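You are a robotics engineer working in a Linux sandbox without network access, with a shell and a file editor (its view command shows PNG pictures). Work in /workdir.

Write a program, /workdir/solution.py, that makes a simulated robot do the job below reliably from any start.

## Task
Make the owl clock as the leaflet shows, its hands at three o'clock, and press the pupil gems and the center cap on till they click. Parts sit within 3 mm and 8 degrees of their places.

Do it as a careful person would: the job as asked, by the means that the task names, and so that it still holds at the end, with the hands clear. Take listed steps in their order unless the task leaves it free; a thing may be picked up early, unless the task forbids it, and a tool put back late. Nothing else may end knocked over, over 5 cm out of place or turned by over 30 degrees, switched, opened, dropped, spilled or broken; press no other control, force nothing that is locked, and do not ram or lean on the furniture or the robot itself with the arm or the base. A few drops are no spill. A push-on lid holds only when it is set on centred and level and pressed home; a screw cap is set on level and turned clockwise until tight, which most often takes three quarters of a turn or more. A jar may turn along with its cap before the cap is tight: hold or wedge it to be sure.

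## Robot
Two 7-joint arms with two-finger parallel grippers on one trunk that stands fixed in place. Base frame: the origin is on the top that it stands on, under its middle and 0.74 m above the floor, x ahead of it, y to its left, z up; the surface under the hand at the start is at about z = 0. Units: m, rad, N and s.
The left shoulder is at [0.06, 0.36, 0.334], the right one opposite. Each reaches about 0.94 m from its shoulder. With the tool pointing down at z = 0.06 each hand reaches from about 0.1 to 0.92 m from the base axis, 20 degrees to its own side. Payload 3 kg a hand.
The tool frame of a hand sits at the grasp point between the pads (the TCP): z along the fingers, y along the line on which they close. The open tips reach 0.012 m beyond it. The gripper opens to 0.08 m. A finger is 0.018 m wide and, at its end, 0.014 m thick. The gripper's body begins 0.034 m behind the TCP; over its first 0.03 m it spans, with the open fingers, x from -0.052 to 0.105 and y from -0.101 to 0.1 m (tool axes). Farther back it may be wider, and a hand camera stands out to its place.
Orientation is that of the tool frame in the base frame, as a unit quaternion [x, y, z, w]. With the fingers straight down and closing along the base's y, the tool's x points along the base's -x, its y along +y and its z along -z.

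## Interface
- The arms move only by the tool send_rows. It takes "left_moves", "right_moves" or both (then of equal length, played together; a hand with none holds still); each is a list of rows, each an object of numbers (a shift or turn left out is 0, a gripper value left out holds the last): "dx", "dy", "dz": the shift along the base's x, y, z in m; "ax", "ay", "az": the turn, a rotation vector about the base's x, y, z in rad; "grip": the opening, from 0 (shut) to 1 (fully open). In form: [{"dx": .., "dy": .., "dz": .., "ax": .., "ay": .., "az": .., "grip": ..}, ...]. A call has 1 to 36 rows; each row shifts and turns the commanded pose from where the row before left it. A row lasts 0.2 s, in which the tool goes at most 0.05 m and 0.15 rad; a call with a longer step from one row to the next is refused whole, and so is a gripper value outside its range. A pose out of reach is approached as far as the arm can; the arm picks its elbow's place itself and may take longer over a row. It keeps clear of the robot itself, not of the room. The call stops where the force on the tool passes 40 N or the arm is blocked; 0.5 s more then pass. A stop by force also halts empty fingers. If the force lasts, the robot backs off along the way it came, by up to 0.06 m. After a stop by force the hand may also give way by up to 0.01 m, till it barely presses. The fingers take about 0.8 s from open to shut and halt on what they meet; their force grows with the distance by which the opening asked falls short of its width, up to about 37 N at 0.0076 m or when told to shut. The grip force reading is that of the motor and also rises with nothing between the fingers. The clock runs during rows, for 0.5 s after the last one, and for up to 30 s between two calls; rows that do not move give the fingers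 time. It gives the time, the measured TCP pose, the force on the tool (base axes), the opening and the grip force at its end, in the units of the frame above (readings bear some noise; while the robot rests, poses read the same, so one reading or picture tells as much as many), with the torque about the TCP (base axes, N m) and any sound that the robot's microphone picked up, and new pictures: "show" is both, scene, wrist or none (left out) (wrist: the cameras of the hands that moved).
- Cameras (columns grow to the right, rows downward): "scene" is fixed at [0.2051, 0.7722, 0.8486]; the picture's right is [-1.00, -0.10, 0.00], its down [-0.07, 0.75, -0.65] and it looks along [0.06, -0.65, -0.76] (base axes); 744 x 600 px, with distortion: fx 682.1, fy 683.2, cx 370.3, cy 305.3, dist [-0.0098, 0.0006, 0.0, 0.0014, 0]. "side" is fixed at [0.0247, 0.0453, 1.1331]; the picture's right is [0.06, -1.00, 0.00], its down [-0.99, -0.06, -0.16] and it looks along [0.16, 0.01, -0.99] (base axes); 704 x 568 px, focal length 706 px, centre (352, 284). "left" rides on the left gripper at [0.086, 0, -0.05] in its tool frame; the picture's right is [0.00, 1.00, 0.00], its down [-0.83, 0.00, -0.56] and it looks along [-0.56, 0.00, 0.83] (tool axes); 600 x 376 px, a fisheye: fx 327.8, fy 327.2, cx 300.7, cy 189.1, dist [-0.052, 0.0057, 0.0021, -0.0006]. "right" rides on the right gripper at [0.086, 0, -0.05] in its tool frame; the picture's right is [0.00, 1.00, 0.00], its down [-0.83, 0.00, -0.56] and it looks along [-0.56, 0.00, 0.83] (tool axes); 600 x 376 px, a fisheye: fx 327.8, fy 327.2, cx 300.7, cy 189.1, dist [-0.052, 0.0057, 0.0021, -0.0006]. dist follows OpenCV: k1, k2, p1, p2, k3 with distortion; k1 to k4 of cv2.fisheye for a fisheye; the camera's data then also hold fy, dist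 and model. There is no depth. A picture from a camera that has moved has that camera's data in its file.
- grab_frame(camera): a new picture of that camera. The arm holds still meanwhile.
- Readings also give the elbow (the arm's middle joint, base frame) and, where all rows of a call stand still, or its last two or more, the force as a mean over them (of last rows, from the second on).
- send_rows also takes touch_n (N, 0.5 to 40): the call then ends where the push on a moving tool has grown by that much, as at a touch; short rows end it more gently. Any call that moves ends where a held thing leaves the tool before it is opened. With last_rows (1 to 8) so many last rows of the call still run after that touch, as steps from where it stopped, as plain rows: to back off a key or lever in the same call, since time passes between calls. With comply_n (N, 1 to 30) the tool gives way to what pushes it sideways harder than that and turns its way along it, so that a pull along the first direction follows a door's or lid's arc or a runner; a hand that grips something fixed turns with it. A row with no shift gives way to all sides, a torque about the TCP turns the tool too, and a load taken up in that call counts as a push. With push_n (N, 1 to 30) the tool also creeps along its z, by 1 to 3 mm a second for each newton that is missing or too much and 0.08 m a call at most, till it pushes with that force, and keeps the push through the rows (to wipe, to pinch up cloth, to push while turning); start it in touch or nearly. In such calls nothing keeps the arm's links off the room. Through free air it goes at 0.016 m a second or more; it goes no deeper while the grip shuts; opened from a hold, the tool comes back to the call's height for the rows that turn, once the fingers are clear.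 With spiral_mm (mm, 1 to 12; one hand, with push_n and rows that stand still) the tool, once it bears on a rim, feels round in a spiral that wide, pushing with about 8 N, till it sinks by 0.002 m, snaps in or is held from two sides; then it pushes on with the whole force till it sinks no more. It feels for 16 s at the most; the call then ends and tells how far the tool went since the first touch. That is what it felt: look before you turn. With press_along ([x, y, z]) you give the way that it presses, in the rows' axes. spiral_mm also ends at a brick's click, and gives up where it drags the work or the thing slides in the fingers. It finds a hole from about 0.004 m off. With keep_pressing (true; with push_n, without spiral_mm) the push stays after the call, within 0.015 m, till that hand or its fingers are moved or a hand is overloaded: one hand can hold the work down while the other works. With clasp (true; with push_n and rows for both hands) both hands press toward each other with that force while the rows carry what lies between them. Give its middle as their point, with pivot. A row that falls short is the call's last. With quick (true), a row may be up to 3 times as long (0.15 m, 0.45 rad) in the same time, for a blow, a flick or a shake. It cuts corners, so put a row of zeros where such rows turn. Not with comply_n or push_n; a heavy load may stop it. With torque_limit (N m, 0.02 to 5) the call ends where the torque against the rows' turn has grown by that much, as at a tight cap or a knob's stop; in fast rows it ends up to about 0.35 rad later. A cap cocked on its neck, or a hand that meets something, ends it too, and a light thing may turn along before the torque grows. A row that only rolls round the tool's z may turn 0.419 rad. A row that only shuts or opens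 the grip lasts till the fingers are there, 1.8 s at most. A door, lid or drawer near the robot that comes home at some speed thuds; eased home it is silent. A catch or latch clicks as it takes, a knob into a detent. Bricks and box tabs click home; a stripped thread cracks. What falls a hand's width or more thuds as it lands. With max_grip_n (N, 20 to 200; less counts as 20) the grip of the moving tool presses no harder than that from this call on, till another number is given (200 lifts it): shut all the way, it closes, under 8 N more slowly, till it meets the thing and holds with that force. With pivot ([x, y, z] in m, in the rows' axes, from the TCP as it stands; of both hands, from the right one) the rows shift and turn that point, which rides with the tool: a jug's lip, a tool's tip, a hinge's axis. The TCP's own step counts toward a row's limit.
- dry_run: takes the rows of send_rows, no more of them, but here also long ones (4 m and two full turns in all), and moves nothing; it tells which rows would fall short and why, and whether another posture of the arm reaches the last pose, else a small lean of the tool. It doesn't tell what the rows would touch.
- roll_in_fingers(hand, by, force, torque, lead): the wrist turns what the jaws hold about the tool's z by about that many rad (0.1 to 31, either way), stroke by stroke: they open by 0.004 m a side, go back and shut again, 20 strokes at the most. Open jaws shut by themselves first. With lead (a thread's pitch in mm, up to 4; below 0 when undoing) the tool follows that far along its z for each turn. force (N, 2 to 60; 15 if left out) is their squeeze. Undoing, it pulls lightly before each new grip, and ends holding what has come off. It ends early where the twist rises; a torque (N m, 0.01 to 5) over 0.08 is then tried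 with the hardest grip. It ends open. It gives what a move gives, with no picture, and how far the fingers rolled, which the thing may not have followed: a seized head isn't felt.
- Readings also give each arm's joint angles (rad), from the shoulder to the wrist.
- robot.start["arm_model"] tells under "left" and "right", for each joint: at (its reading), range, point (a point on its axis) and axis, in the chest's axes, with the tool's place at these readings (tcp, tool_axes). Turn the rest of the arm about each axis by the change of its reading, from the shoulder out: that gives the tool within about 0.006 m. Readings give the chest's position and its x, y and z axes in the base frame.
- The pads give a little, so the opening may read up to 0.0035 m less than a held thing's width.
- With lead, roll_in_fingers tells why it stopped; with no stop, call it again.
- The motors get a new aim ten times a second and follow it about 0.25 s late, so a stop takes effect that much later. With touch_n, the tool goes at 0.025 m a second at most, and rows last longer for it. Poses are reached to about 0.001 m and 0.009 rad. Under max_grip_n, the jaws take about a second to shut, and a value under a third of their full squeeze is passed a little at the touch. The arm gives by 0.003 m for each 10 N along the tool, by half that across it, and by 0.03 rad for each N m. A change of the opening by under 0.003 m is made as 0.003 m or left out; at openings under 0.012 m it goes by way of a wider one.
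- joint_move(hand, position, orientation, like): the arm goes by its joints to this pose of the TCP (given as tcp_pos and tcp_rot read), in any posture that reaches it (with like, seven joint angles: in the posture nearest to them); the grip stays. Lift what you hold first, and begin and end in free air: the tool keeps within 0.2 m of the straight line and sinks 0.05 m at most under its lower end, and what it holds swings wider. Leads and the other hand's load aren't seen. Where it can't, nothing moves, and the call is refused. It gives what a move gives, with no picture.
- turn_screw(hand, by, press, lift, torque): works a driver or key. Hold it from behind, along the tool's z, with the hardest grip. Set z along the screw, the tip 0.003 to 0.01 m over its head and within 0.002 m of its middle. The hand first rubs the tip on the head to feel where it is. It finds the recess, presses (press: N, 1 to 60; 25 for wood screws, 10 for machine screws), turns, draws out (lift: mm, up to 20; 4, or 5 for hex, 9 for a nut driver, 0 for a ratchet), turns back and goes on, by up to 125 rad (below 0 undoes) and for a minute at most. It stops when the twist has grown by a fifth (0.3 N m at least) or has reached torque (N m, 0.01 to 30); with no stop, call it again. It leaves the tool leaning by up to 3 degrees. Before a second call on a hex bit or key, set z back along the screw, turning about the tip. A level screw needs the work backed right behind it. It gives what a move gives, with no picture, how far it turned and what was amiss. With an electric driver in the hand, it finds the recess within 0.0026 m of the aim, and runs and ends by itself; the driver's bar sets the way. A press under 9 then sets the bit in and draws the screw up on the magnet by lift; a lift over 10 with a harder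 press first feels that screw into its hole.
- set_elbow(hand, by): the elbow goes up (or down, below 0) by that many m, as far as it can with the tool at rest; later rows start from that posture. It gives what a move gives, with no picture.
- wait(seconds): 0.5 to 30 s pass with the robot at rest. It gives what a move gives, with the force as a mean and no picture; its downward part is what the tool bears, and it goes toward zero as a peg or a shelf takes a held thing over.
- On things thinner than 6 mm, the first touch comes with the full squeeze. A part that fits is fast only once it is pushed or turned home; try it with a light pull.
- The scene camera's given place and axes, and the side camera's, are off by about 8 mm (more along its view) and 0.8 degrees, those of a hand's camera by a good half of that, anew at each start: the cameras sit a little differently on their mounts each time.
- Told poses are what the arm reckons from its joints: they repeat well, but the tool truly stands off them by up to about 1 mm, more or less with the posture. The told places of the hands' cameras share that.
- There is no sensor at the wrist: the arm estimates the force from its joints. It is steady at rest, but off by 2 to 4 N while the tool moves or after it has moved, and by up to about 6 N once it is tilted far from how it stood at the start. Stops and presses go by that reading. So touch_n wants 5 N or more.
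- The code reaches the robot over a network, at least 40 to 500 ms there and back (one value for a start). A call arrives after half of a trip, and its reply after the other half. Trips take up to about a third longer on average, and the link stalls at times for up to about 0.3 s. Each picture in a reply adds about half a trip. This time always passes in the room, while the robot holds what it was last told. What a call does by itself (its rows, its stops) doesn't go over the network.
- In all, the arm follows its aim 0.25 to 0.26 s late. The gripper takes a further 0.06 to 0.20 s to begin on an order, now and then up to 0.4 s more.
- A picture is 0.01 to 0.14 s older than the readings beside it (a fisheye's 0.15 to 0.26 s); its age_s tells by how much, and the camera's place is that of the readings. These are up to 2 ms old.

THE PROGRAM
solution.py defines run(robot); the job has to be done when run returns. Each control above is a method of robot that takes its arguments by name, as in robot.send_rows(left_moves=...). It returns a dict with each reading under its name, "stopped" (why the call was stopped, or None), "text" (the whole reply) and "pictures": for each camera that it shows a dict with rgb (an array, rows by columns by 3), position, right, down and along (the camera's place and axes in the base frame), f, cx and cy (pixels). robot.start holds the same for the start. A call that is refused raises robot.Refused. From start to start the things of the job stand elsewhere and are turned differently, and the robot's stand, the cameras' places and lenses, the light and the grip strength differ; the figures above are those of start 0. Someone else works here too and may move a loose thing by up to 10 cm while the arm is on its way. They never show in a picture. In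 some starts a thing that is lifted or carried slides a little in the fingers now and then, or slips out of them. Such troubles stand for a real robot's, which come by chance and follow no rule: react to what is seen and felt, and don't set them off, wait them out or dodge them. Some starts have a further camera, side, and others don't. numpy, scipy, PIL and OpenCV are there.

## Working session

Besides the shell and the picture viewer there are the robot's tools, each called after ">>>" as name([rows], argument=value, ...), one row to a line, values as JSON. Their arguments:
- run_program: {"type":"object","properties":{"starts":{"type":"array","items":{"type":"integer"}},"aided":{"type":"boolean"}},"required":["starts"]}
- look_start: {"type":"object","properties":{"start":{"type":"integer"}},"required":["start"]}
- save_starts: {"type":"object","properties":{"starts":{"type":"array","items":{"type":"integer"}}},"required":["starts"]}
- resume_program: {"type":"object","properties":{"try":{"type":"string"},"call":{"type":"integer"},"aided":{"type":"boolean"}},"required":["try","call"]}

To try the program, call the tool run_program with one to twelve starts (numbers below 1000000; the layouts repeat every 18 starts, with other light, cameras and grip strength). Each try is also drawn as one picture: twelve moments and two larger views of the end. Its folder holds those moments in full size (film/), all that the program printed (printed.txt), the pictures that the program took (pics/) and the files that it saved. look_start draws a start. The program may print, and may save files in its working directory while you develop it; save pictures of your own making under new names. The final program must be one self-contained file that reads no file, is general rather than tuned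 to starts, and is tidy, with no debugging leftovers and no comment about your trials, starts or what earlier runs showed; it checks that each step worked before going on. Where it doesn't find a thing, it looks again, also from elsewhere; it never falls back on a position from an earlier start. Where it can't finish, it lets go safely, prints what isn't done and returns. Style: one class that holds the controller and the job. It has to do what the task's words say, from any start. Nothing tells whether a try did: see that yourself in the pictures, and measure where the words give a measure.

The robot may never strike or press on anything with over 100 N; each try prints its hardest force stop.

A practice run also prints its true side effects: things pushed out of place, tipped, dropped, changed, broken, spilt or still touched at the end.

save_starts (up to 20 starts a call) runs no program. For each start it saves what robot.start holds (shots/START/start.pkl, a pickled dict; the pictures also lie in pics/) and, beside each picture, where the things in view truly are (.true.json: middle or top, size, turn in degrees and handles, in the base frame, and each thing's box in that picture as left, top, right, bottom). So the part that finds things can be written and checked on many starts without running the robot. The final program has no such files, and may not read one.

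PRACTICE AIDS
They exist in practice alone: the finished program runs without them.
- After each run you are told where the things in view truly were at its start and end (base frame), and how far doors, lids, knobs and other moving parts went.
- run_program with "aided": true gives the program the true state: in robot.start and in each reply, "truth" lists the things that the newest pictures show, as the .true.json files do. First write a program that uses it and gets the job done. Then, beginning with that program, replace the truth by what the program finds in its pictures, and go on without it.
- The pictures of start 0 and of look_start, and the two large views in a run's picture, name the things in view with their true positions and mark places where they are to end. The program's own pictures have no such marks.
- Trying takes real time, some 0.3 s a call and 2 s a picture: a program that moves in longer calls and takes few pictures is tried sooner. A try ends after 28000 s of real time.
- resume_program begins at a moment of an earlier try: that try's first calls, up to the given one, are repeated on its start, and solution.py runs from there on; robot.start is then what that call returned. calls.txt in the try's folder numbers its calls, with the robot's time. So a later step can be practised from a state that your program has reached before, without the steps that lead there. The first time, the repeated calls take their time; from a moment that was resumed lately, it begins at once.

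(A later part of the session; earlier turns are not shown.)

```bash
cd /workdir && cat src/75_find.py src/70_see.py
```

```text
    # ------------------------------------------------------------------ finding things

    def spread_over(self, pictures, look, points):
        """The pictures' mean cue at a grid of points; where none shows a point, the mean of all."""
        total, count = np.zeros((2, *points.shape[:2]), np.float32)
        for picture in pictures:
            pixels = self.project(picture, points)
            shown = self.sample(1 - self.blind(picture), pixels)
            total += shown * self.cue(picture, look, self.sample(picture.rgb, pixels))
            count += shown
        return np.where(count > 0, total / np.maximum(count, 1), total.sum() / max(count.sum(), 1))

    def spot(self, model, level, pictures, headings):
        """Where a large flat thing is, roughly, by matching its plan with the pictures."""
        cell, corner = 3 * MM, np.array([-0.05, -0.6])
        grid = np.dstack([*(np.mgrid[:250, :430] * cell + corner[:, None, None]), np.full((250, 430), level)])
        seen, best = self.spread_over(pictures, model[0][0], grid), []
        for heading in headings:
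            pose = self.pose(axes=self.turn(z=heading))
            extent = self.placed(pose, np.vstack(model[0][1]))[:, :2]
            low, shape = extent.min(0) - 0.015, (np.ptp(extent, axis=0) / cell + 10).astype(int)
            plan = sum(sign * self.plan_view(solids, pose, cell, low, shape).astype(np.float32)
                       for sign, (_, solids) in zip((1, -1), model))
            _, match, _, at = cv2.minMaxLoc(cv2.matchTemplate(seen, plan, cv2.TM_CCOEFF_NORMED))
            best.append((match, self.moved(pose, [*(corner + cell * np.array(at[::-1]) - low), level])))
        return max(best, key=lambda option: option[0])[1]

    def whereabouts(self, part, picture):
        return picture.tool @ part.hold if part is self.held else part.pose

    @staticmethod
    def alike(look, other):
        """Whether two colours are near enough in hue to be taken for one another."""
        return look in COLOURS and other in COLOURS and np.cos(np.radians(COLOURS[look][0] - COLOURS[other][0])) > 0.3

    def cover(self, picture, height, but=None):
        """The pixels in which things that stand higher than `height` may hide something."""
        mask = np.zeros_like(picture.rim)
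        for part in self.parts:
            pose = self.whereabouts(part, picture)
            if part is not but and pose[2, 3] + 8 * MM > height:
                mask |= self.shadow(picture, part.kind.solids, pose, 3)
        if DIAL_TOP - 5 * MM > height:
            mask |= self.shadow(picture, self.body[0][1], self.owl, 3)
        return mask

    def hidden(self, picture, part):
        """The pixels in which the fingers or other things may hide a part."""
        return self.blind(picture) | self.cover(picture, part.pose[2, 3] + 4 * MM, part)

    def fit_owl(self, pictures, pose, reaches=(10, 5, 3, 2)):
        """Measures the owl's pose anew; false if the pictures don't show it there."""
        cover = [self.cover(picture, DIAL_TOP) for picture in pictures]
        fit = self.fit(self.body, self.laid(pose, DIAL_TOP), pictures, FLAT * [1, 1, 2, 1, 1, 1], reaches, cover)
        if fit.support > 0.55 and fit.points > 80:
            self.owl = fit.pose
            for part in self.parts:
                part.pose = self.owl @ self.seat(part.step) if part.step else part.pose
        return self.owl is fit.pose

    def fit_part(self, part, pose, pictures, slack, reaches=(10, 5, 3, 2), axes=np.eye(3)):
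        cover = [self.cover(picture, pose[2, 3] + 4 * MM, part) for picture in pictures]
        slack = slack * ([1, 1, 1, 0.3, 0.3, 0.01] if part.kind.round and self.lean(pose) < 0.5 else 1)
        return self.fit(part.kind.model, pose, pictures, slack, reaches, cover, axes)

    def spot_owl(self, picture):
        """Finds the owl anywhere in a picture; false if it isn't there."""
        pose = self.spot(self.body, DIAL_TOP, [picture], np.radians(np.arange(-180, 180, 10)))
        return self.fit_owl([picture], pose, (14, 8, 5, 3, 2))

    def spot_board(self, pictures):
        """Measures the board and the leaflet's ends, and takes the board's colour to balance the cameras."""
        slab = [self.solid(self.box(-160, 160, -330, 330), 0)]
        model = [("pale", slab)]
        pose = self.spot(model, BOARD_TOP, pictures, [0.0])
        cover = [self.cover(picture, 0) for picture in pictures]
        fit = self.fit(model, pose, pictures, FLAT * [1, 1, 0.1, 1, 1, 0.1], cover=cover)
        self.board = Record(solids=slab, pose=self.laid(fit.pose, BOARD_TOP))
        self.wall, self.berth = self.board.pose[1, 3] - WALL_DISTANCE, self.placed(self.board.pose, OWL_HOME)
        y, z = np.meshgrid(np.arange(-0.7, 0.8, 0.005), [0.02, 0.035, 0.05, 0.065])
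        pale = self.spread_over(pictures, "pale", np.dstack([LEAFLET_FOOT + 0.008 + z / LEAFLET_SLOPE, y, z])).mean(0)
        run = np.convolve(pale - pale.mean(), np.ones(round(LEAFLET_WIDTH / 0.005)), "same")
        middle = y[0, np.where(np.abs(y[0] - self.board.pose[1, 3]) < 0.15, run, -np.inf).argmax()]
        self.leaflet = middle + np.array([-1, 1]) * (LEAFLET_WIDTH / 2 + 0.01)

    def balance(self, picture):
        """Sets a camera's colour gains so that the board round the owl has its usual colour."""
        pixels = self.project(picture, self.placed(self.board.pose, self.solid(self.circle(125, count=200), 0)))[None]
        shown = self.sample(1 - (self.blind(picture) | self.cover(picture, 0)), pixels) > 0
        if shown.sum() > 20:
            white = np.median(self.sample(picture.rgb, pixels)[shown], 0) / BOARD_COLOUR
            self.gains[picture.hand] = white.mean() / white

    def blobs(self, picture, kind, but=None):
        """Patches of a kind's colour and about its size that no other known thing accounts for."""
        cue, known = self.cue(picture, kind.look, picture.rgb), self.blind(picture)
        levels = np.where(self.shadow(picture, self.body[0][1], self.owl, 3), DIAL_TOP, BOARD_TOP)
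        light = self.shadow(picture, self.body[1][1], self.owl)
        for part in self.parts:
            if part.step and not part.kind.small and part.name not in POINTERS:
                top = self.shadow(picture, [solid[solid[:, 2] > 0] for solid in part.kind.solids], part.pose)
                levels[top > 0], light = DIAL_TOP + WALL, light | top
                known |= top & (self.cue(picture, part.kind.look, picture.rgb) > 0.3) if kind.look == "dark" else 0
            grey = kind.look == "white" or kind.look == "dark" and part.kind.small
            if (grey or self.alike(kind.look, part.kind.look)) and part is not but:
                known |= self.shadow(picture, part.kind.solids, self.whereabouts(part, picture), 3)
        if kind.look == "dark":
            cue -= cv2.morphologyEx(cue, cv2.MORPH_OPEN, np.ones((75, 75))) + 0.6
            known |= self.cover(picture, -1, but) > cv2.erode(light, np.ones((5, 5)))
        if kind.look in ("dark", "gold", "orange", "yellow", "white"):
            known |= self.shadow(picture, self.body[1 if kind.look == "white" else -1][1], self.owl, 3)
        count, labels, stats, middles = cv2.connectedComponentsWithStats((cue > 0.5).astype(np.uint8) & ~known)
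        lens, found = self.camera(picture)[:3, 3], []
        for label, ray in zip(range(1, count), self.rays(picture, middles[1:])):
            reach = (lens[2] - levels[tuple(middles[label, ::-1].astype(int))] - 4 * MM) / max(-ray[2], 1e-3)
            place, size = lens + reach * ray, stats[label, 4] * (reach / picture.focal[0]) ** 2 / kind.area
            on_table = -0.04 < place[0] < LEAFLET_FOOT + 0.01 and abs(place[1] - self.board.pose[1, 3]) < TABLE_REACH
            if 0.35 < size < 2.2 and reach < 0.7 and on_table:
                mask = labels == label
                if kind.look != "dark" or self.cue(picture, "coloured", np.median(picture.rgb[mask], 0)) < 0.5:
                    found.append(Record(picture=picture, mask=mask.astype(np.uint8), ray=ray, place=place))
        return found

    def level(self, place):
        """The height of what lies under a place: a part on the owl, the owl, the board or the table."""
        local = self.placed(np.linalg.inv(self.board.pose), place)
        on_board = (np.abs(local[:2]) < self.board.solids[0].max(0)[:2]).all()
        return max((top for top in (DIAL_TOP, DIAL_TOP + WALL) if place[2] > top), default=BOARD_TOP * on_board)

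    def ranked(self, kind, blobs, middle, leans):
        """A part's attitudes with these leans and any heading, those first whose outlines suit the blobs best."""
        ranks = []
        for lean in leans:
            turns = Rotation.from_euler("z", np.radians(np.arange(0, 360, 12))[:, None]).as_matrix() @ self.turn(*lean)
            misfit = np.zeros(len(turns))
            for blob in blobs:
                clouds = middle + (kind.cloud - kind.middle) @ turns.transpose(0, 2, 1)
                pixels = self.project(blob.picture, clouds).astype(np.float32)
                outline = max(cv2.findContours(blob.mask, cv2.RETR_EXTERNAL, cv2.CHAIN_APPROX_NONE)[0], key=len)[:, 0]
                outline = outline[::len(outline) // 40 + 1].astype(np.float32)
                misfit += self.sample(cv2.distanceTransform(1 - blob.mask, cv2.DIST_L2, 3), pixels).mean(1)
                misfit += np.sqrt(((pixels[:, :, None] - outline) ** 2).sum(3).min(1)).mean(1)
            ranks += zip(misfit, turns)
        return [turn for _, turn in sorted(ranks, key=lambda rank: rank[0])]

    def recognise(self, kind, blobs, but=None):
        """The pose that best explains these blobs of one part: flat and face up, unless it clearly lies otherwise."""
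        across = [np.eye(3) - np.outer(blob.ray, blob.ray) for blob in blobs] + [0.01 * np.outer(UP, UP)]
        middle = np.linalg.solve(sum(across), sum(a @ blob.place for a, blob in zip(across, blobs + blobs[:1])))
        pictures = [blob.picture for blob in blobs]
        cover = [self.cover(picture, middle[2] - 2 * MM, but) for picture in pictures]

        def fits(leans, tries, level=None):
            tried = []
            for turn in self.ranked(kind, blobs, middle, leans):
                if len(tried) < tries and all((turn * other).sum(0)[2 * kind.round:].min() < 0.85 for other in tried):
                    tried.append(turn)
                    pose = self.pose(middle - turn @ kind.middle, turn)
                    if level is not None:
                        pose[2, 3] = level - (kind.skin @ turn[2]).min()
                    fit = self.fit(kind.model, pose, pictures, ANY_WAY if level is None else FLAT, (8, 5, 3, 2), cover)
                    fit.pose[2, 3] -= min(self.placed(fit.pose, kind.skin)[:, 2].min() + MM, 0)
                    fit.flat = self.lean(fit.pose) < 0.04
                    doubt = (level is None) * (0.12 if kind.round else 0.05) + 0.01 * self.lean(fit.pose)
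                    fit.merit = (fit.support - doubt - 0.4) * len(fit.misses)
                    yield fit

        found = [*fits([(0, 0)], 3, self.level(middle)), *fits([(np.pi, 0)] * kind.sided, 1, self.level(middle))]
        if len(blobs) > 1 and max(fit.support for fit in found) < 0.93:
            found += fits([(np.pi / 2, 0)] * kind.round, 8, self.level(middle))
            tilts = ((0.4, 4), (0.9, 4), (1.57, 16), (2.3, 4))[:3 + kind.sided]
            leans = [lean * way for lean, count in tilts for way in self.circle(1, count=1 if kind.round else count)]
            found += fits([(0, 0), *leans], 6)
        best = max(found, key=lambda fit: fit.merit)
        whole = sum(len(self.edges(picture, kind.model, best.pose, 2, 0 * picture.rim)[0]) for picture in pictures)
        best.support = min(best.support, best.points / (0.6 * whole + 1))
        if best.flat:
            best.pose = self.laid(best.pose, best.pose[2, 3])
        elif kind.round:
            best.pose[:3, :3] = self.turn(z=np.arctan2(*best.pose[1::-1, 2])) @ self.turn(y=self.lean(best.pose))
        return best

    def shows(self, picture, part):
        """How much of a part's colour is where it is believed to be, or nan if that place isn't well in view."""
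        clear = self.shadow(picture, part.kind.model[0][1], part.pose)
        whole = clear.sum()
        clear &= ~self.hidden(picture, part)
        if clear.sum() < max(0.7 * whole, 150):
            return np.nan
        cue = self.cue(picture, part.kind.look, picture.rgb[clear > 0])
        if part.kind.look == "dark":
            around = self.shadow(picture, part.kind.solids, part.pose, 12) > clear
            cue -= np.percentile(self.cue(picture, "dark", picture.rgb[around]), 20) + 0.4
        return (cue > 0.4).mean()

    def notice(self, picture, wanted=None, least=0.4):
        """Forgets loose parts that have left their place, and takes in missing ones that the picture shows.

        A wanted part needs only the support `least`, has the first claim on what was taken for a part of like colour,
        and is also looked for by its back.
        """
        sought = [(name, kind, least if name == wanted else 0.4) for name, kind in self.kinds.items()]
        sought += [(name, kind.back, 0.6) for name, kind in self.kinds.items() if name == wanted and kind.back]
        for part in [part for part in self.parts if not part.step and part is not self.held]:
            claimed = wanted and self.alike(self.kinds[wanted].look, part.kind.look)
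            if self.shows(picture, part) < (np.inf if claimed else 0.15):
                self.forget(part)
        for name, kind, needed in sought:
            if self.missing(name):
                fits = [self.recognise(kind, [blob]) for blob in self.blobs(picture, kind)[:6]]
                fits = sorted(((fit.support - 0.15 * self.doubts(fit.pose), fit) for fit in fits),
                              key=lambda rated: -rated[0])
                self.parts += [Record(name=name, kind=kind, pose=fit.pose, flat=True, face_down=False, step=None)
                               for support, fit in fits[:self.missing(name)] if support > needed]

    def doubts(self, pose):
        """How often a part was looked for in vain at about this place."""
        return sum(np.linalg.norm(place - pose[:3, 3]) < 0.02 for place in self.doubted)

    def missing(self, name):
        """How many parts of this name have not been found."""
        return sum(step.name == name for step in STEPS) - sum(part.name == name for part in self.parts)

    def loose(self, name):
        return [part for part in self.parts if part.name == name and not part.step]

    def forget(self, part):
        self.parts = [other for other in self.parts if other is not part]

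    # ------------------------------------------------------------------ pictures

    def snap(self, hand):
        """A picture from a hand's camera, once the arm has settled."""
        self.note(self.robot.wait(seconds=0.5))
        told = self.robot.grab_frame(camera=hand)["pictures"][hand]
        return self.picture(told, hand, self.tool(hand), self.opening(hand))

    def picture(self, told, hand, tool, opening):
        """A fisheye picture with its camera's data and the hand's state."""
        axes = Rotation.from_matrix(np.array([told["right"], told["down"], told["along"]]).T).as_matrix()
        rgb = cv2.GaussianBlur(np.asarray(told["rgb"], np.float32), (0, 0), 0.6)
        rim = (rgb.max(2) < 2).astype(np.uint8)
        rim[:3] = rim[-3:] = rim[:, :3] = rim[:, -3:] = 1
        return Record(rgb=rgb, rim=rim, hand=hand, tool=tool, opening=opening, told=self.pose(told["position"], axes),
                      focal=np.array([told["f"], told["fy"]]), middle=np.array([told["cx"], told["cy"]]),
                      bend=np.r_[told["dist"][::-1], 1.0])

    def camera(self, picture):
        """The camera's pose, put right by what is known of its mount."""
        mount = self.mount[picture.hand]
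        return picture.told @ self.pose(mount[:3], self.turn(*mount[3:]))

    def project(self, picture, points):
        """The pixels at which the picture shows these points."""
        camera = self.camera(picture)
        local = (points - camera[:3, 3]) @ camera[:3, :3]
        radius = np.hypot(local[..., 0], local[..., 1]) + 1e-12
        angle = np.minimum(np.arctan2(radius, local[..., 2]), 1.7)
        scale = angle * np.polyval(picture.bend, angle ** 2) / radius
        return local[..., :2] * scale[..., None] * picture.focal + picture.middle

    def rays(self, picture, pixels):
        """Unit directions, in base axes, in which the camera sees these pixels."""
        flat = (pixels - picture.middle) / picture.focal
        angle = bent = np.linalg.norm(flat, axis=-1, keepdims=True) + 1e-12
        for _ in range(6):
            angle = bent / np.polyval(picture.bend, angle ** 2)
        return np.concatenate([flat / bent * np.sin(angle), np.cos(angle)], -1) @ self.camera(picture)[:3, :3].T

    @staticmethod
    def sample(image, pixels):
        return cv2.remap(image, pixels.astype(np.float32), None, cv2.INTER_LINEAR)

    def hulls(self, picture, solids, pose):
        """The outline of each convex solid: its corners in space and in the picture."""
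        for solid in solids:
            corners = self.placed(pose, solid)
            pixels = self.project(picture, corners)
            order = cv2.convexHull(pixels.astype(np.float32), returnPoints=False)[:, 0]
            yield corners[order], pixels[order]

    def shadow(self, picture, solids, pose, margin=0):
        """The pixels that these solids cover, with a margin in pixels."""
        mask = np.zeros(picture.rgb.shape[:2], np.uint8)
        for _, pixels in self.hulls(picture, solids, pose):
            outline = np.round(8 * pixels).astype(np.int32)
            cv2.fillConvexPoly(mask, outline, 1, shift=3)
            if margin:
                cv2.polylines(mask, [outline], True, 1, 2 * margin, shift=3)
        return mask

    def cue(self, picture, look, rgb):
        """How much these colours have this look: dark, light, black, white, coloured, paler than wood, or a part's."""
        rgb = rgb * self.gains[picture.hand]
        if look in ("dark", "light"):
            return np.log(rgb + 6).mean(-1) * (1.5 if look == "light" else -1.5)
        if look == "black":
            return np.clip(1.5 - rgb.mean(-1) / 8, 0, 1)
        chroma = np.log(rgb + 6) @ CHROMA
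        if look == "coloured":
            return np.linalg.norm(chroma, axis=-1)
        if look == "white":
            return np.clip(2 - np.linalg.norm(chroma, axis=-1) / 0.04, 0, 1) * (rgb.mean(-1) > picture.rgb.mean())
        if look == "pale":
            return -3.5 * np.clip(chroma[..., 0], 0.1, 0.5)
        hue, spread, least, full, vivid = COLOURS[look]
        off = (np.degrees(np.arctan2(chroma[..., 1], chroma[..., 0])) - hue + 180) % 360 - 180
        strength = (np.linalg.norm(chroma, axis=-1) - least) / (full - least)
        return np.clip([strength, 2 - np.abs(off) / spread, (np.ptp(rgb, axis=-1) / vivid - 0.4) / 0.6], 0, 1).prod(0)

    def blind(self, picture):
        """The pixels that show the camera's own fingers, or nothing."""
        return self.shadow(picture, self.fingers(picture.opening), picture.tool, 4) | picture.rim

    def contour(self, picture, model, pose, blind):
        """Points on the visible outlines of a model's layers, with their outward normals.

        A flat layer shows from above or, if it lies under the model's origin, from below.
        """
        facing = self.camera(picture)[:3, 3] - pose[:3, 3]
        facing = pose[:3, 2] @ facing / np.linalg.norm(facing)
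        for look, solids in model[::-1]:
            if np.ptp(solids[0][:, 2]) == 0 and (facing < 0.3 if solids[0][0, 2] >= 0 else facing > -0.6):
                continue
            points, normals = [], []
            for corners, pixels in self.hulls(picture, solids, pose):
                sides = np.roll(pixels, -1, 0) - pixels
                length = np.linalg.norm(sides, axis=1)
                ends = np.cumsum(length)
                along = np.linspace(0, ends[-1], int(ends[-1] / max(2.0, ends[-1] / 120)) + 2)[1:-1]
                side = np.searchsorted(ends, along)
                share = ((ends[side] - along) / length[side])[:, None]
                points.append(share * corners[side] + (1 - share) * corners[(side + 1) % len(corners)])
                normals.append(sides[side, ::-1] * [1, -1] / length[side, None])
            points, normals = np.vstack(points), np.vstack(normals)
            if len(points):
                pixels, own = self.project(picture, points), self.shadow(picture, solids, pose)
                clear = self.sample(1 - blind, pixels[None])[0] > self.sample(own, (pixels + 2.5 * normals)[None])[0]
                if clear.any():
                    yield look, points[clear], normals[clear], pixels[clear]
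            blind = blind | self.shadow(picture, solids, pose, 2)

    def edges(self, picture, model, pose, reach, blind):
        """For each outline point: its place, its normal, and where along that the edge is seen (or nan)."""
        steps = np.arange(-reach - 1.5, reach + 2, 0.5)
        found = [np.zeros((0, 6))]
        for look, points, normals, pixels in self.contour(picture, model, pose, blind):
            profile = self.sample(picture.rgb, pixels[:, None] + steps[:, None] * normals[:, None])
            cue = self.cue(picture, look, profile)
            if look in COLOURS and abs(pose[2, 2]) < 0.82:
                shade = self.cue(picture, "dark", profile)
                cue = np.maximum(cue, np.clip(1.5 * (shade - shade.min(1, keepdims=True)) - 0.5, 0, 0.9))
            slope = np.linalg.norm(profile[:, 2:] - profile[:, :-2], axis=2)
            before, peak, after = slope[:, 1:-3], slope[:, 2:-2], slope[:, 3:-1]
            rise = cue[:, :-6] - cue[:, 6:]
            score = np.where((peak >= before) & (peak > after) & (rise > 0.25), rise * np.sqrt(peak), 0)
            best = np.arange(len(score)), (score / (1 + (steps[3:-3] / reach) ** 2)).argmax(1)
            bend = np.minimum((before + after - 2 * peak)[best], -1e-6)
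            shift = steps[3:-3][best[1]] + 0.25 * (before - after)[best] / bend
            found.append(np.c_[points, normals, np.where(score[best] > 0, shift + (pixels * normals).sum(1), np.nan)])
        found = np.vstack(found)
        return found[:, :3], found[:, 3:5], found[:, 5]

    def fit(self, model, pose, pictures, slack, reaches=(10, 5, 3, 2), cover=None, axes=np.eye(3), apparent=None):
        """Moves a model till its outlines lie on the pictures' edges.

        `slack` is how far it may be off, along and about `axes`; `cover` gives for each picture the pixels that other
        things hide. With `apparent`, the place where each picture seems to show it, the camera's mount is fitted too.
        Returns the pose, the share of the outline that is borne out (in all, and in each picture), the number of
        points that are, and by how many pixels each point misses its edge.
        """
        start, count, calibrate = pose, len(pictures), apparent is not None
        frame = np.kron(np.eye(2), axes)
        stiffness = np.diag(np.r_[np.zeros(6), (MOUNT_SLACK if calibrate else np.full(6, 1e-7)) ** -2.0,
                                  np.tile([(0.3 * MM) ** -2] * 3 + [0.2 ** -2], count)])
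        stiffness[:6, :6] = frame @ np.diag(np.asarray(slack, float) ** -2) @ frame.T
        extra = np.zeros((count, 4))
        extra[:, :3] = apparent - pose[:3, 3] if calibrate else 0
        hidden = [self.blind(picture) | (cover[k] if cover else 0) for k, picture in enumerate(pictures)]
        for reach in reaches:
            seen = []
            for k, picture in enumerate(pictures):
                shifted = self.moved(pose, extra[k, :3])
                points, normals, edge = self.edges(picture, model, shifted, reach, hidden[k])
                seen.append((self.placed(np.linalg.inv(shifted), points), normals, edge))
            for _ in range(3):
                mount = self.mount[pictures[0].hand]
                curvature = stiffness.copy()
                pull = -stiffness @ np.r_[self.offset(start, pose), mount * calibrate, extra.ravel()]
                misses = []
                for k, (picture, (points, normals, edge)) in enumerate(zip(pictures, seen)):
                    points, camera = self.placed(pose, points) + extra[k, :3], self.camera(picture)
                    along = (self.project(picture, points + 1e-5 * np.eye(4, 3)[:, None]) * normals).sum(2)
                    gradient = (along[:3] - along[3]).T / 1e-5
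                    miss = np.nan_to_num(edge - along[3] - extra[k, 3], nan=1e3)
                    slope = np.zeros((len(points), len(pull)))
                    slope[:, :12] = np.c_[gradient, np.cross(points - pose[:3, 3], gradient),
                                          -gradient @ picture.told[:3, :3],
                                          -np.cross(points - camera[:3, 3], gradient) @ picture.told[:3, :3]]
                    slope[:, 12 + 4 * k:16 + 4 * k] = np.c_[gradient, np.ones(len(points))]
                    weight = 2 / (1 + (miss / (0.4 * reach)) ** 2) ** 2
                    curvature += slope.T * weight @ slope
                    pull += slope.T @ (weight * miss)
                    misses.append(miss)
                step = np.linalg.solve(curvature, pull)
                pose, extra = self.moved(pose, step[:3], step[3:6]), extra + step[12:].reshape(count, 4)
                self.mount[pictures[0].hand] = mount + step[6:12] * calibrate
        shares = [(np.abs(miss) < 1).sum() / max(len(miss), 1) for miss in misses]
        misses = np.abs(np.concatenate(misses))
        return Record(pose=pose, support=(misses < 1).sum() / max(len(misses), 1), shares=shares,
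                      points=(misses < 1).sum(), misses=misses)
```

```bash
cd /workdir && cat dev/dv.py dev/t_plan.py dev/log.py dev/resume.py; sed -n 1,5p runs/051_start192/calls.txt; sed -n 585,670p runs/051_start192/calls.txt | cut -c1-170
```

```text
# dev helpers on top of the production core
import sys,os; sys.path[:0]=['/workdir','/tmp']
os.system('cd /workdir; cat src/[0-8]*.py > /tmp/core.py')
from lib import *
from core import *
import core
np.set_printoptions(precision=2,suppress=True,linewidth=170)
class R: pass
def clock(s=1):
    r=R(); r.start=start(s); return OwlClock(r)
def load(run):
    S,T=pickle.load(open(f'/workdir/runs/{run}/shots.pkl','rb')); o=clock()
    P=[]
    for s in S:
        p=o.picture(s['cam'],s['hand'],s['tool'],s['opening']); p.tag=s['tag']; p.truth=s['truth']; P.append(p)
    return o,P,T
def overlay(o,p,model,pose,k=3,crop=None,reach=2,blind=None,gam=0.8):
    b=o.blind(p) if blind is None else blind
    pts,n,e=o.edges(p,model,pose,reach,b); uv=o.project(p,pts)
    im=(255*(p.rgb/255)**gam).astype(np.uint8)
    if crop: 
        c=o.project(p,pose[:3,3]); M=np.array([[k,0,crop/2-k*c[0]],[0,k,crop/2-k*c[1]]]); size=(crop,crop)
    else: M=np.array([[k,0,0],[0,k,0]],float); size=(int(600*k),int(376*k))
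    im=cv2.warpAffine(im,M,size,flags=cv2.INTER_CUBIC); bb=cv2.warpAffine(b,M,size)
    im[(cv2.dilate(bb,np.ones((3,3)))-bb)>0]=(0,120,255)
    for u,nn,ee in zip(uv,n,e):
        ok=abs(ee-u@nn)<1; x=M@[*u,1]
        if 0<=x[0]<size[0]-1 and 0<=x[1]<size[1]-1: im[int(x[1]):int(x[1])+2,int(x[0]):int(x[0])+2]=(0,255,0) if ok else (255,255,255)
    return im
def sheet(ims,n,name='/tmp/v/a.png'):
    ims=list(ims)
    while len(ims)%n: ims.append(ims[0]*0)
    save(name,np.vstack([np.hstack(ims[i:i+n]) for i in range(0,len(ims),n)]))
RUNS=['005_start1','007_start8','007_start6','007_start17','007_start10','007_start5']
def dump(run):
    import glob
    d=glob.glob(f'/workdir/runs/{run}*')[0] if not run.startswith('/') else run
    class U(pickle.Unpickler):
        def find_class(s,m,n): return super().find_class(m,n)
    D=U(open(d+'/dump.pkl','rb')).load(); o=clock(int(d.split('start')[-1])%18)
    for p in D: p.rgb=p.rgb.astype(np.float32)
    return o,D
def restore(o,p):
    st=p.state; o.owl=st['owl']; o.mount=dict(st['mount']); o.gains=dict(st['gains']); o.leaflet=st['leaflet']; o.wall=st['wall']; o.board=st['board']
    o.parts=[Record(kind=o.kinds.get(x['name']),**{'face_down':False,**x}) for x in st['parts']]; o.held=o.parts[st['held'][0]] if st['held'] else None
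    o.parts=[x for x in o.parts if x.kind]
    for x in o.parts: x.step=x.step and Step(*x.step)
def crop(o,p,x,k=4,size=300,gam=0.6):
    c=o.project(p,np.array(x)); M=np.array([[k,0,size/2-k*c[0]],[0,k,size/2-k*c[1]]])
    return cv2.warpAffine((255*(p.rgb/255)**gam).astype(np.uint8),M,(size,size),flags=cv2.INTER_CUBIC)
from shape_parts import *
import time
NM={'wing':'owl wing','foot':'owl foot','beak':'owl beak','yellow eye':'yellow eye disc','teal eye':'teal eye disc','gem':'pupil gem','hour hand':'hour hand','minute hand':'minute hand','cap':'center cap'}
MN={v:k for k,v in NM.items()}
def world(s):
    o=clock(s); T=truth(s); b=np.array([t for t in T if 'body' in t['name']][0]['centre']); lf=[t for t in T if 'leaflet' in t['name']][0]['centre']
    o.owl=o.pose([b[0]-0.035,b[1],0.034]); o.board=Record(solids=[o.solid(o.box(-160,160,-330,330),0)],pose=o.pose([*b[:2],0.009])); o.wall=b[1]-0.71; o.leaflet=lf[1]+np.array([-.22,.22])
    for t in T:
        if t['name'] not in MN: continue
        k=o.kinds[MN[t['name']]]; X=tpose(o,t); X[2,3]=0.009*(t["centre"][2]>0.01)
        if t['tilt']>1:
            c=np.array(t['centre']); v=np.vstack(k.solids); m=(v.min(0)+v.max(0))/2; a=np.radians(t['tilt']); Z=o.turn(z=np.radians(t['yaw']+90))
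            if t['tilt']>80: R=o.turn(z=np.radians(t['yaw']+180))@o.turn(y=0.15)@o.turn(x=-a if s==1 else a)
            else: R=(o.turn(y=-a) if c[0]<0.17 else o.turn(x=-a*np.sign(c[1]-b[1])))@Z
            X=o.pose(c-R@m,R); X[2,3]-=o.placed(X,v)[:,2].min()
        o.parts.append(Record(name=MN[t['name']],kind=k,pose=X,flat=t["tilt"]<=1,face_down=False,step=None))
    return o
if __name__=='__main__':
  for s in map(int,sys.argv[1:]):
    o=world(s); out=''; t0=time.time()
    for step in STEPS:
        goal=o.owl@o.seat(step); part=min([p for p in o.parts if p.name==step[0] and not p.step],key=lambda p:np.linalg.norm(p.pose[:3,3]-goal[:3,3]))
        out+=' '+step[0][:4]+':'
        for n in range(3):
            p=o.plan(part,step,2+2*n)
            if p is None: out+='NONE(%d)'%len(o.grasps(part)); break
            o.active=p.hand; out+=p.hand[0]+('' if p.final else 's')+('%.1f'%p.total if p.total>1 else '')
            if p.final: break
            X=o.ways(p.hand,o.layings(part,p,step,o.clearings(part)))[0].pose@p.hold
            if o.lean(X)<0.9: part.pose=o.pose([*X[:2,3],0.009],o.turn(z=o.heading(X))); part.flat=True; out+='>'
            else: part.pose=X; out+='(side)>'
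        part.pose=goal; part.step=step
    print(s,'%.0fs'%(time.time()-t0),out,flush=True)
import pickle,sys,copy,traceback,time
np.set_printoptions(precision=1,suppress=True,linewidth=200)
NM={'wing':'owl wing','foot':'owl foot','beak':'owl beak','yellow eye':'yellow eye disc','teal eye':'teal eye disc','gem':'pupil gem','hour hand':'hour hand','minute hand':'minute hand','cap':'center cap'}
class Spy:
    def __init__(s,r,d): s.r=r; s.d=d; s.start=r.start; s.Refused=r.Refused; s.n=0
    def __getattr__(s,name):
        def call(**k):
            s.n+=1
            try: r=getattr(s.r,name)(**k)
            except s.r.Refused as e: s.d.log('REFUSED',name,str(e)[:60],'\n   from',s.d.joints(k['hand']).round(2).tolist() if 'hand' in k else '','to',np.round(k.get('like',0),2).tolist(),k.get('hand')); raise
            if r.get('truth'): s.d.truth=r['truth']
            if 'fall' in r.get('text','') and 'short' in r['text']: s.d.log('SHORT',r['text'][-200:].replace('\n',' / '))
            if r.get('stopped') or r.get('heard'): s.d.log('REPLY',name,(r.get('stopped') or '')[:90],r.get('heard') or '')
            return r
        return call
class Dev(OwlClock):
    def __init__(s,robot):
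        s.f=open('log.txt','w'); s.dump=[]; s.truth=None; s.depth=0
        super().__init__(Spy(robot,s))
    def log(s,*a): print('%4.0f #%d'%(s.state['time_s'],s.robot.n)+' '*s.depth,*a,file=s.f,flush=True)
    def snap(s,hand):
        p=super().snap(hand); p.n=len(s.dump)
        q=copy.copy(p); q.rgb=np.round(p.rgb).astype(np.uint8); q.by=sys._getframe(1).f_code.co_name; q.truth=s.truth
        q.state=dict(owl=s.owl,mount=copy.deepcopy(s.mount),gains=dict(s.gains),leaflet=s.leaflet,wall=s.wall,board=s.board,held=[i for i,x in enumerate(s.parts) if x is s.held],parts=[{k:(tuple(v) if isinstance(v,Step) else v) for k,v in vars(x).items() if k!='kind'} for x in s.parts])
        s.dump.append(q); return p
    def fit(s,model,pose,pictures,slack,*a,**k):
        f=super().fit(model,pose,pictures,slack,*a,**k); who=sys._getframe(1).f_code.co_name; up=sys._getframe(2).f_code.co_name
        if who!="fits":
            e=s.offset(pose,f.pose)
            if up in('pick','follow_hold'): e=np.r_[e[:3]@pictures[-1].tool[:3,:3],e[3:]@pictures[-1].tool[:3,:3]]
            s.log('fit',up,'owl' if model is s.body else model[0][0],[p.n for p in pictures],'s%.2f n%d'%(f.support,f.points),e[:3]*1e3,np.degrees(e[3:]))
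        return f
    def send(s,hand,rows,goal=None,**k):
        ok=super().send(hand,rows,goal,**k)
        if not ok and goal is not None and not s.state['stopped']:
            s.log('FELL',hand,s.joints(hand).round(3).tolist(),s.joints(s.other(hand)).round(3).tolist(),'room %.0f'%(1e3*s.clearance(hand,s.joints(hand)[None])[0]),s.state['text'][:260].replace('\n',' / '))
        if k or not ok or 'grip' in rows[0]:
            e=s.offset(goal,s.tool(hand)) if goal is not None else np.zeros(6)
            s.log('send',hand[0],ok,' '.join('%s=%s'%(a[:5],b) for a,b in k.items() if a!='press_along') or 'grip'*('grip' in rows[0]),'z%.1f'%(s.tool(hand)[2,3]*1e3),e[:3]*1e3,np.degrees(e[3:]),'F%s'%np.array(s.state[hand+'_ft_force']),'w%.1f'%(s.opening(hand)*1e3))
        return ok
def show(v):
    if isinstance(v,Record):
        if hasattr(v,'above'): return 'way(%s %s tot%.1f g%.1f w%.0f at%s z%s yaw%.0f)'%(v.hand,getattr(v,'final',''),v.total,getattr(v,'cost',0),getattr(v,'width',0)*1e3,(v.pose[:3,3]*1e3).round(),np.round(v.pose[:3,2],2).tolist(),np.degrees(OwlClock.heading(v.pose@np.diag([-1,1,-1,1]))))
        if hasattr(v,'name'): return '%s%s h%.0f l%.0f%s'%(v.name,v.pose[:3,3]*1e3,np.degrees(OwlClock.heading(v.pose)),np.degrees(OwlClock.lean(v.pose)),('' if v.flat else ' TILTED')+' FACEDOWN'*bool(v.face_down))
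        if hasattr(v,'rgb'): return 'pic%d'%v.n
        if hasattr(v,'support'): return 'fit s%.2f %s'%(v.support,getattr(v,'flat',''))
    return str(v[0]) if isinstance(v,tuple) else str(v)[:40] if not isinstance(v,(np.ndarray,list)) else '..'
def wrap(name):
    base=getattr(OwlClock,name)
    def f(s,*a,**k):
        s.depth+=1; r=base(s,*a,**k); s.depth-=1
        if not(name in('reach','look') and r or name=='follow_hold' and not r): s.log(name.upper(),*[show(x) for x in a[:1] if name!='recognise'],'->',show(r))
        if name=='calibrate': s.log('mount',s.mount[a[0]]*1e3)
        if name=='survey': s.log([show(p) for p in s.parts],s.leaflet)
        return r
    setattr(Dev,name,f)
for n in 'reach look find_owl calibrate survey search forget inspect plan pick lay put_on insert seated do_step recognise follow_hold drag press make_room guide set_time unseated mend'.split():
    if hasattr(OwlClock,n): wrap(n)
def run(robot):
    d=Dev(robot)
    try: d.build()
    except Exception: traceback.print_exc(); d.log(traceback.format_exc())
    finally: pickle.dump(d.dump,open('dump.pkl','wb'))
"""usage: resume.py RUN PICTURE [extra.py ...] -> solution.py that goes on from the state known at that picture (needs shots/START)"""
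import sys,pickle,base64,os
sys.path.insert(0,'/workdir/dev')
from dv import *
run,k=sys.argv[1],int(sys.argv[2]); o,D=dump(run); n=int(run.split('start')[-1])
st=pickle.load(open(f'/workdir/shots/{n}/start.pkl','rb')); st={a:st[a] for a in('arm_model','chest position')}
blob=base64.b64encode(pickle.dumps((st,D[k].state))).decode()
extra=''.join(open(f).read() for f in sys.argv[3:])
open('/tmp/x.py','w').write(open('/workdir/dev/log.py').read()+f'''
import base64
def resumed(robot,cls=None):
    st,S=pickle.loads(base64.b64decode("{blob}"))
    robot.start.update(st); o=(cls or Dev)(robot)
    o.owl=S['owl']; o.mount=S['mount']; o.gains=S['gains']; o.leaflet=S['leaflet']; o.wall=S['wall']; o.board=S['board']; o.berth=o.owl[:3,3]
    o.parts=[Record(kind=o.kinds[x['name']],**{{'face_down':False,**x}}) for x in S['parts']]; o.held=o.parts[S['held'][0]] if S['held'] else None
    for x in o.parts: x.step=x.step and STEPS[STEPS.index(Step(*x.step))]
    o.active=min(HANDS,key=lambda h:-np.abs(o.joints(h)-o.rest_posture(h)).max())
    return o
COUNT=12
def work(d):
    for step in [s for s in STEPS if all(p.step is not s for p in d.parts)][:COUNT]:
        if not d.do_step(step): break
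        d.set_time()
def run(robot):
    d=resumed(robot)
    try: work(d)
    except Exception: traceback.print_exc(); d.log(traceback.format_exc())
    finally: pickle.dump(d.dump,open('dump.pkl','wb'))
'''+extra)
os.system('cd /workdir; ./build.sh /tmp/x.py')
1 2.4 s joint_move
2 4.9 s joint_move
3 7.1 s joint_move
4 8.2 s wait
5 8.2 s grab_frame
585 770.0 s wait
586 770.0 s grab_frame
587 774.3 s joint_move
588 775.3 s wait
589 775.4 s grab_frame
590 778.4 s joint_move
591 779.5 s wait
592 779.6 s grab_frame
593 784.0 s joint_move
594 785.1 s wait
595 785.2 s grab_frame
596 788.2 s joint_move
597 789.3 s wait
598 789.4 s grab_frame
599 793.8 s joint_move
600 794.9 s wait
601 795.0 s grab_frame
602 797.9 s joint_move
603 799.0 s wait
604 799.0 s grab_frame
605 803.4 s joint_move
606 804.5 s wait
607 804.6 s grab_frame
608 807.5 s joint_move
609 808.6 s wait
610 808.6 s grab_frame
611 812.5 s joint_move
612 814.3 s joint_move
613 815.4 s wait
614 815.5 s grab_frame
615 819.1 s joint_move
616 820.1 s wait
617 820.2 s grab_frame
618 825.7 s joint_move
619 826.8 s wait
620 826.8 s grab_frame
621 831.9 s joint_move
622 833.8 s joint_move
```

```bash
cd /workdir && ls runs/051_start192/pics | grep png | tr '\n' ' ' | cut -c1-3000; echo; cat runs/051_start192/pics/$(ls runs/051_start192/pics | grep json | sed -n 8p); echo; cat runs/051_start192/printed.txt | head; cat lib.py | head -40
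```

```text
000_left.png 000_right.png 000_scene.png 000_side.png 006_left.png 009_left.png 013_left.png 017_left.png 021_left.png 025_left.png 028_left.png 032_left.png 035_left.png 039_left.png 043_left.png 046_left.png 054_right.png 058_right.png 061_right.png 065_right.png 068_right.png 072_right.png 077_right.png 082_right.png 092_left.png 096_left.png 099_left.png 102_left.png 112_left.png 115_left.png 125_left.png 131_left.png 134_left.png 140_left.png 143_left.png 146_left.png 150_left.png 157_left.png 160_left.png 170_left.png 175_left.png 181_left.png 191_right.png 195_right.png 198_right.png 201_right.png 207_right.png 211_right.png 220_right.png 226_right.png 229_right.png 235_right.png 238_right.png 241_right.png 244_right.png 253_right.png 256_right.png 266_right.png 270_right.png 273_right.png 278_right.png 282_right.png 285_right.png 288_right.png 294_right.png 297_right.png 307_right.png 311_right.png 314_right.png 320_right.png 323_right.png 326_right.png 329_right.png 335_right.png 339_right.png 348_right.png 352_right.png 356_right.png 364_left.png 367_left.png 370_left.png 373_left.png 381_left.png 384_left.png 393_left.png 399_left.png 402_left.png 408_left.png 412_left.png 415_left.png 418_left.png 427_left.png 430_left.png 441_left.png 446_left.png 451_left.png 461_right.png 464_right.png 467_right.png 470_right.png 478_right.png 481_right.png 491_right.png 496_right.png 499_right.png 505_right.png 508_right.png 511_right.png 514_right.png 520_right.png 523_right.png 532_right.png 537_right.png 541_right.png 544_right.png 547_right.png 550_right.png 553_right.png 556_right.png 560_right.png 563_right.png 566_right.png 569_right.png 572_right.png 575_right.png 578_right.png 581_right.png 585_right.png 588_right.png 591_right.png 594_right.png 597_right.png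 600_right.png 603_right.png 606_right.png 610_right.png 613_right.png 616_right.png 619_right.png 622_right.png 625_right.png 628_right.png 631_right.png 634_right.png 638_right.png 641_right.png 644_right.png 647_right.png 650_right.png 653_right.png 656_right.png 659_right.png 662_right.png 667_right.png 670_right.png 673_right.png 

{"position": [0.3408, 0.2363, 0.1778], "right": [0.924, -0.3825, 0.0029], "down": [-0.3464, -0.8337, 0.43], "along": [-0.162, -0.3984, -0.9028], "f": 327.8, "cx": 300.7, "cy": 189.1, "fy": 327.2, "dist": [-0.052, 0.0057, 0.0021, -0.0006], "model": "fisheye", "age_s": 0.174}
Not done: minute hand, cap
import numpy as np, cv2, json, pickle
def project(cam,P):
    P=np.asarray(P,float)
    d=P-np.asarray(cam['position'])
    x=d@np.asarray(cam['right']);y=d@np.asarray(cam['down']);z=d@np.asarray(cam['along'])
    k=cam.get('dist')
    if cam.get('model')=='fisheye':
        r=np.hypot(x,y)+1e-12; t=np.arctan2(r,z); t2=t*t
        td=t*(1+t2*(k[0]+t2*(k[1]+t2*(k[2]+t2*k[3]))))
        a=x/r*td;b=y/r*td
    else:
        a=x/z;b=y/z
        if k is not None:
            r2=a*a+b*b; g=1+k[0]*r2+k[1]*r2*r2+k[4]*r2**3
            a,b=a*g+2*k[2]*a*b+k[3]*(r2+2*a*a), b*g+k[2]*(r2+2*b*b)+2*k[3]*a*b
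    return np.stack([cam['f']*a+cam['cx'],cam.get('fy',cam['f'])*b+cam['cy']],-1)
def warp(cam,o,u,v,w,h,interp=cv2.INTER_CUBIC):
    i,j=np.meshgrid(np.arange(w),np.arange(h))
    P=np.asarray(o)+i[...,None]*np.asarray(u)+j[...,None]*np.asarray(v)
    m=project(cam,P).astype(np.float32)
    return cv2.remap(cam['rgb'],m[...,0],m[...,1],interp)
def start(s): return pickle.load(open(f'/workdir/shots/{s}/start.pkl','rb'))
def truth(s):
    th={}
    for c in ['scene','side','left','right']:
        try: t=json.load(open(f'/workdir/shots/{s}/pics/000_{c}.true.json'))
        except: continue
        for x in t['things']: th[(x['name'],tuple(x['centre']))]=x
    return list(th.values())
def save(n,im): cv2.imwrite(n,np.ascontiguousarray(im[...,::-1]) if im.ndim==3 else im)
from scipy.spatial.transform import Rotation as Rot
def corrected(cam,x):
    M=np.array([cam['right'],cam['down'],cam['along']],float).T
    u,_,vt=np.linalg.svd(M);M=u@vt
    c=dict(cam); c['position']=np.asarray(cam['position'])+M@x[:3]
    M=M@Rot.from_rotvec(x[3:6]).as_matrix()
    c['right'],c['down'],c['along']=M.T
    return c
def rz(a): return Rot.from_rotvec([0,0,a]).as_matrix()
```

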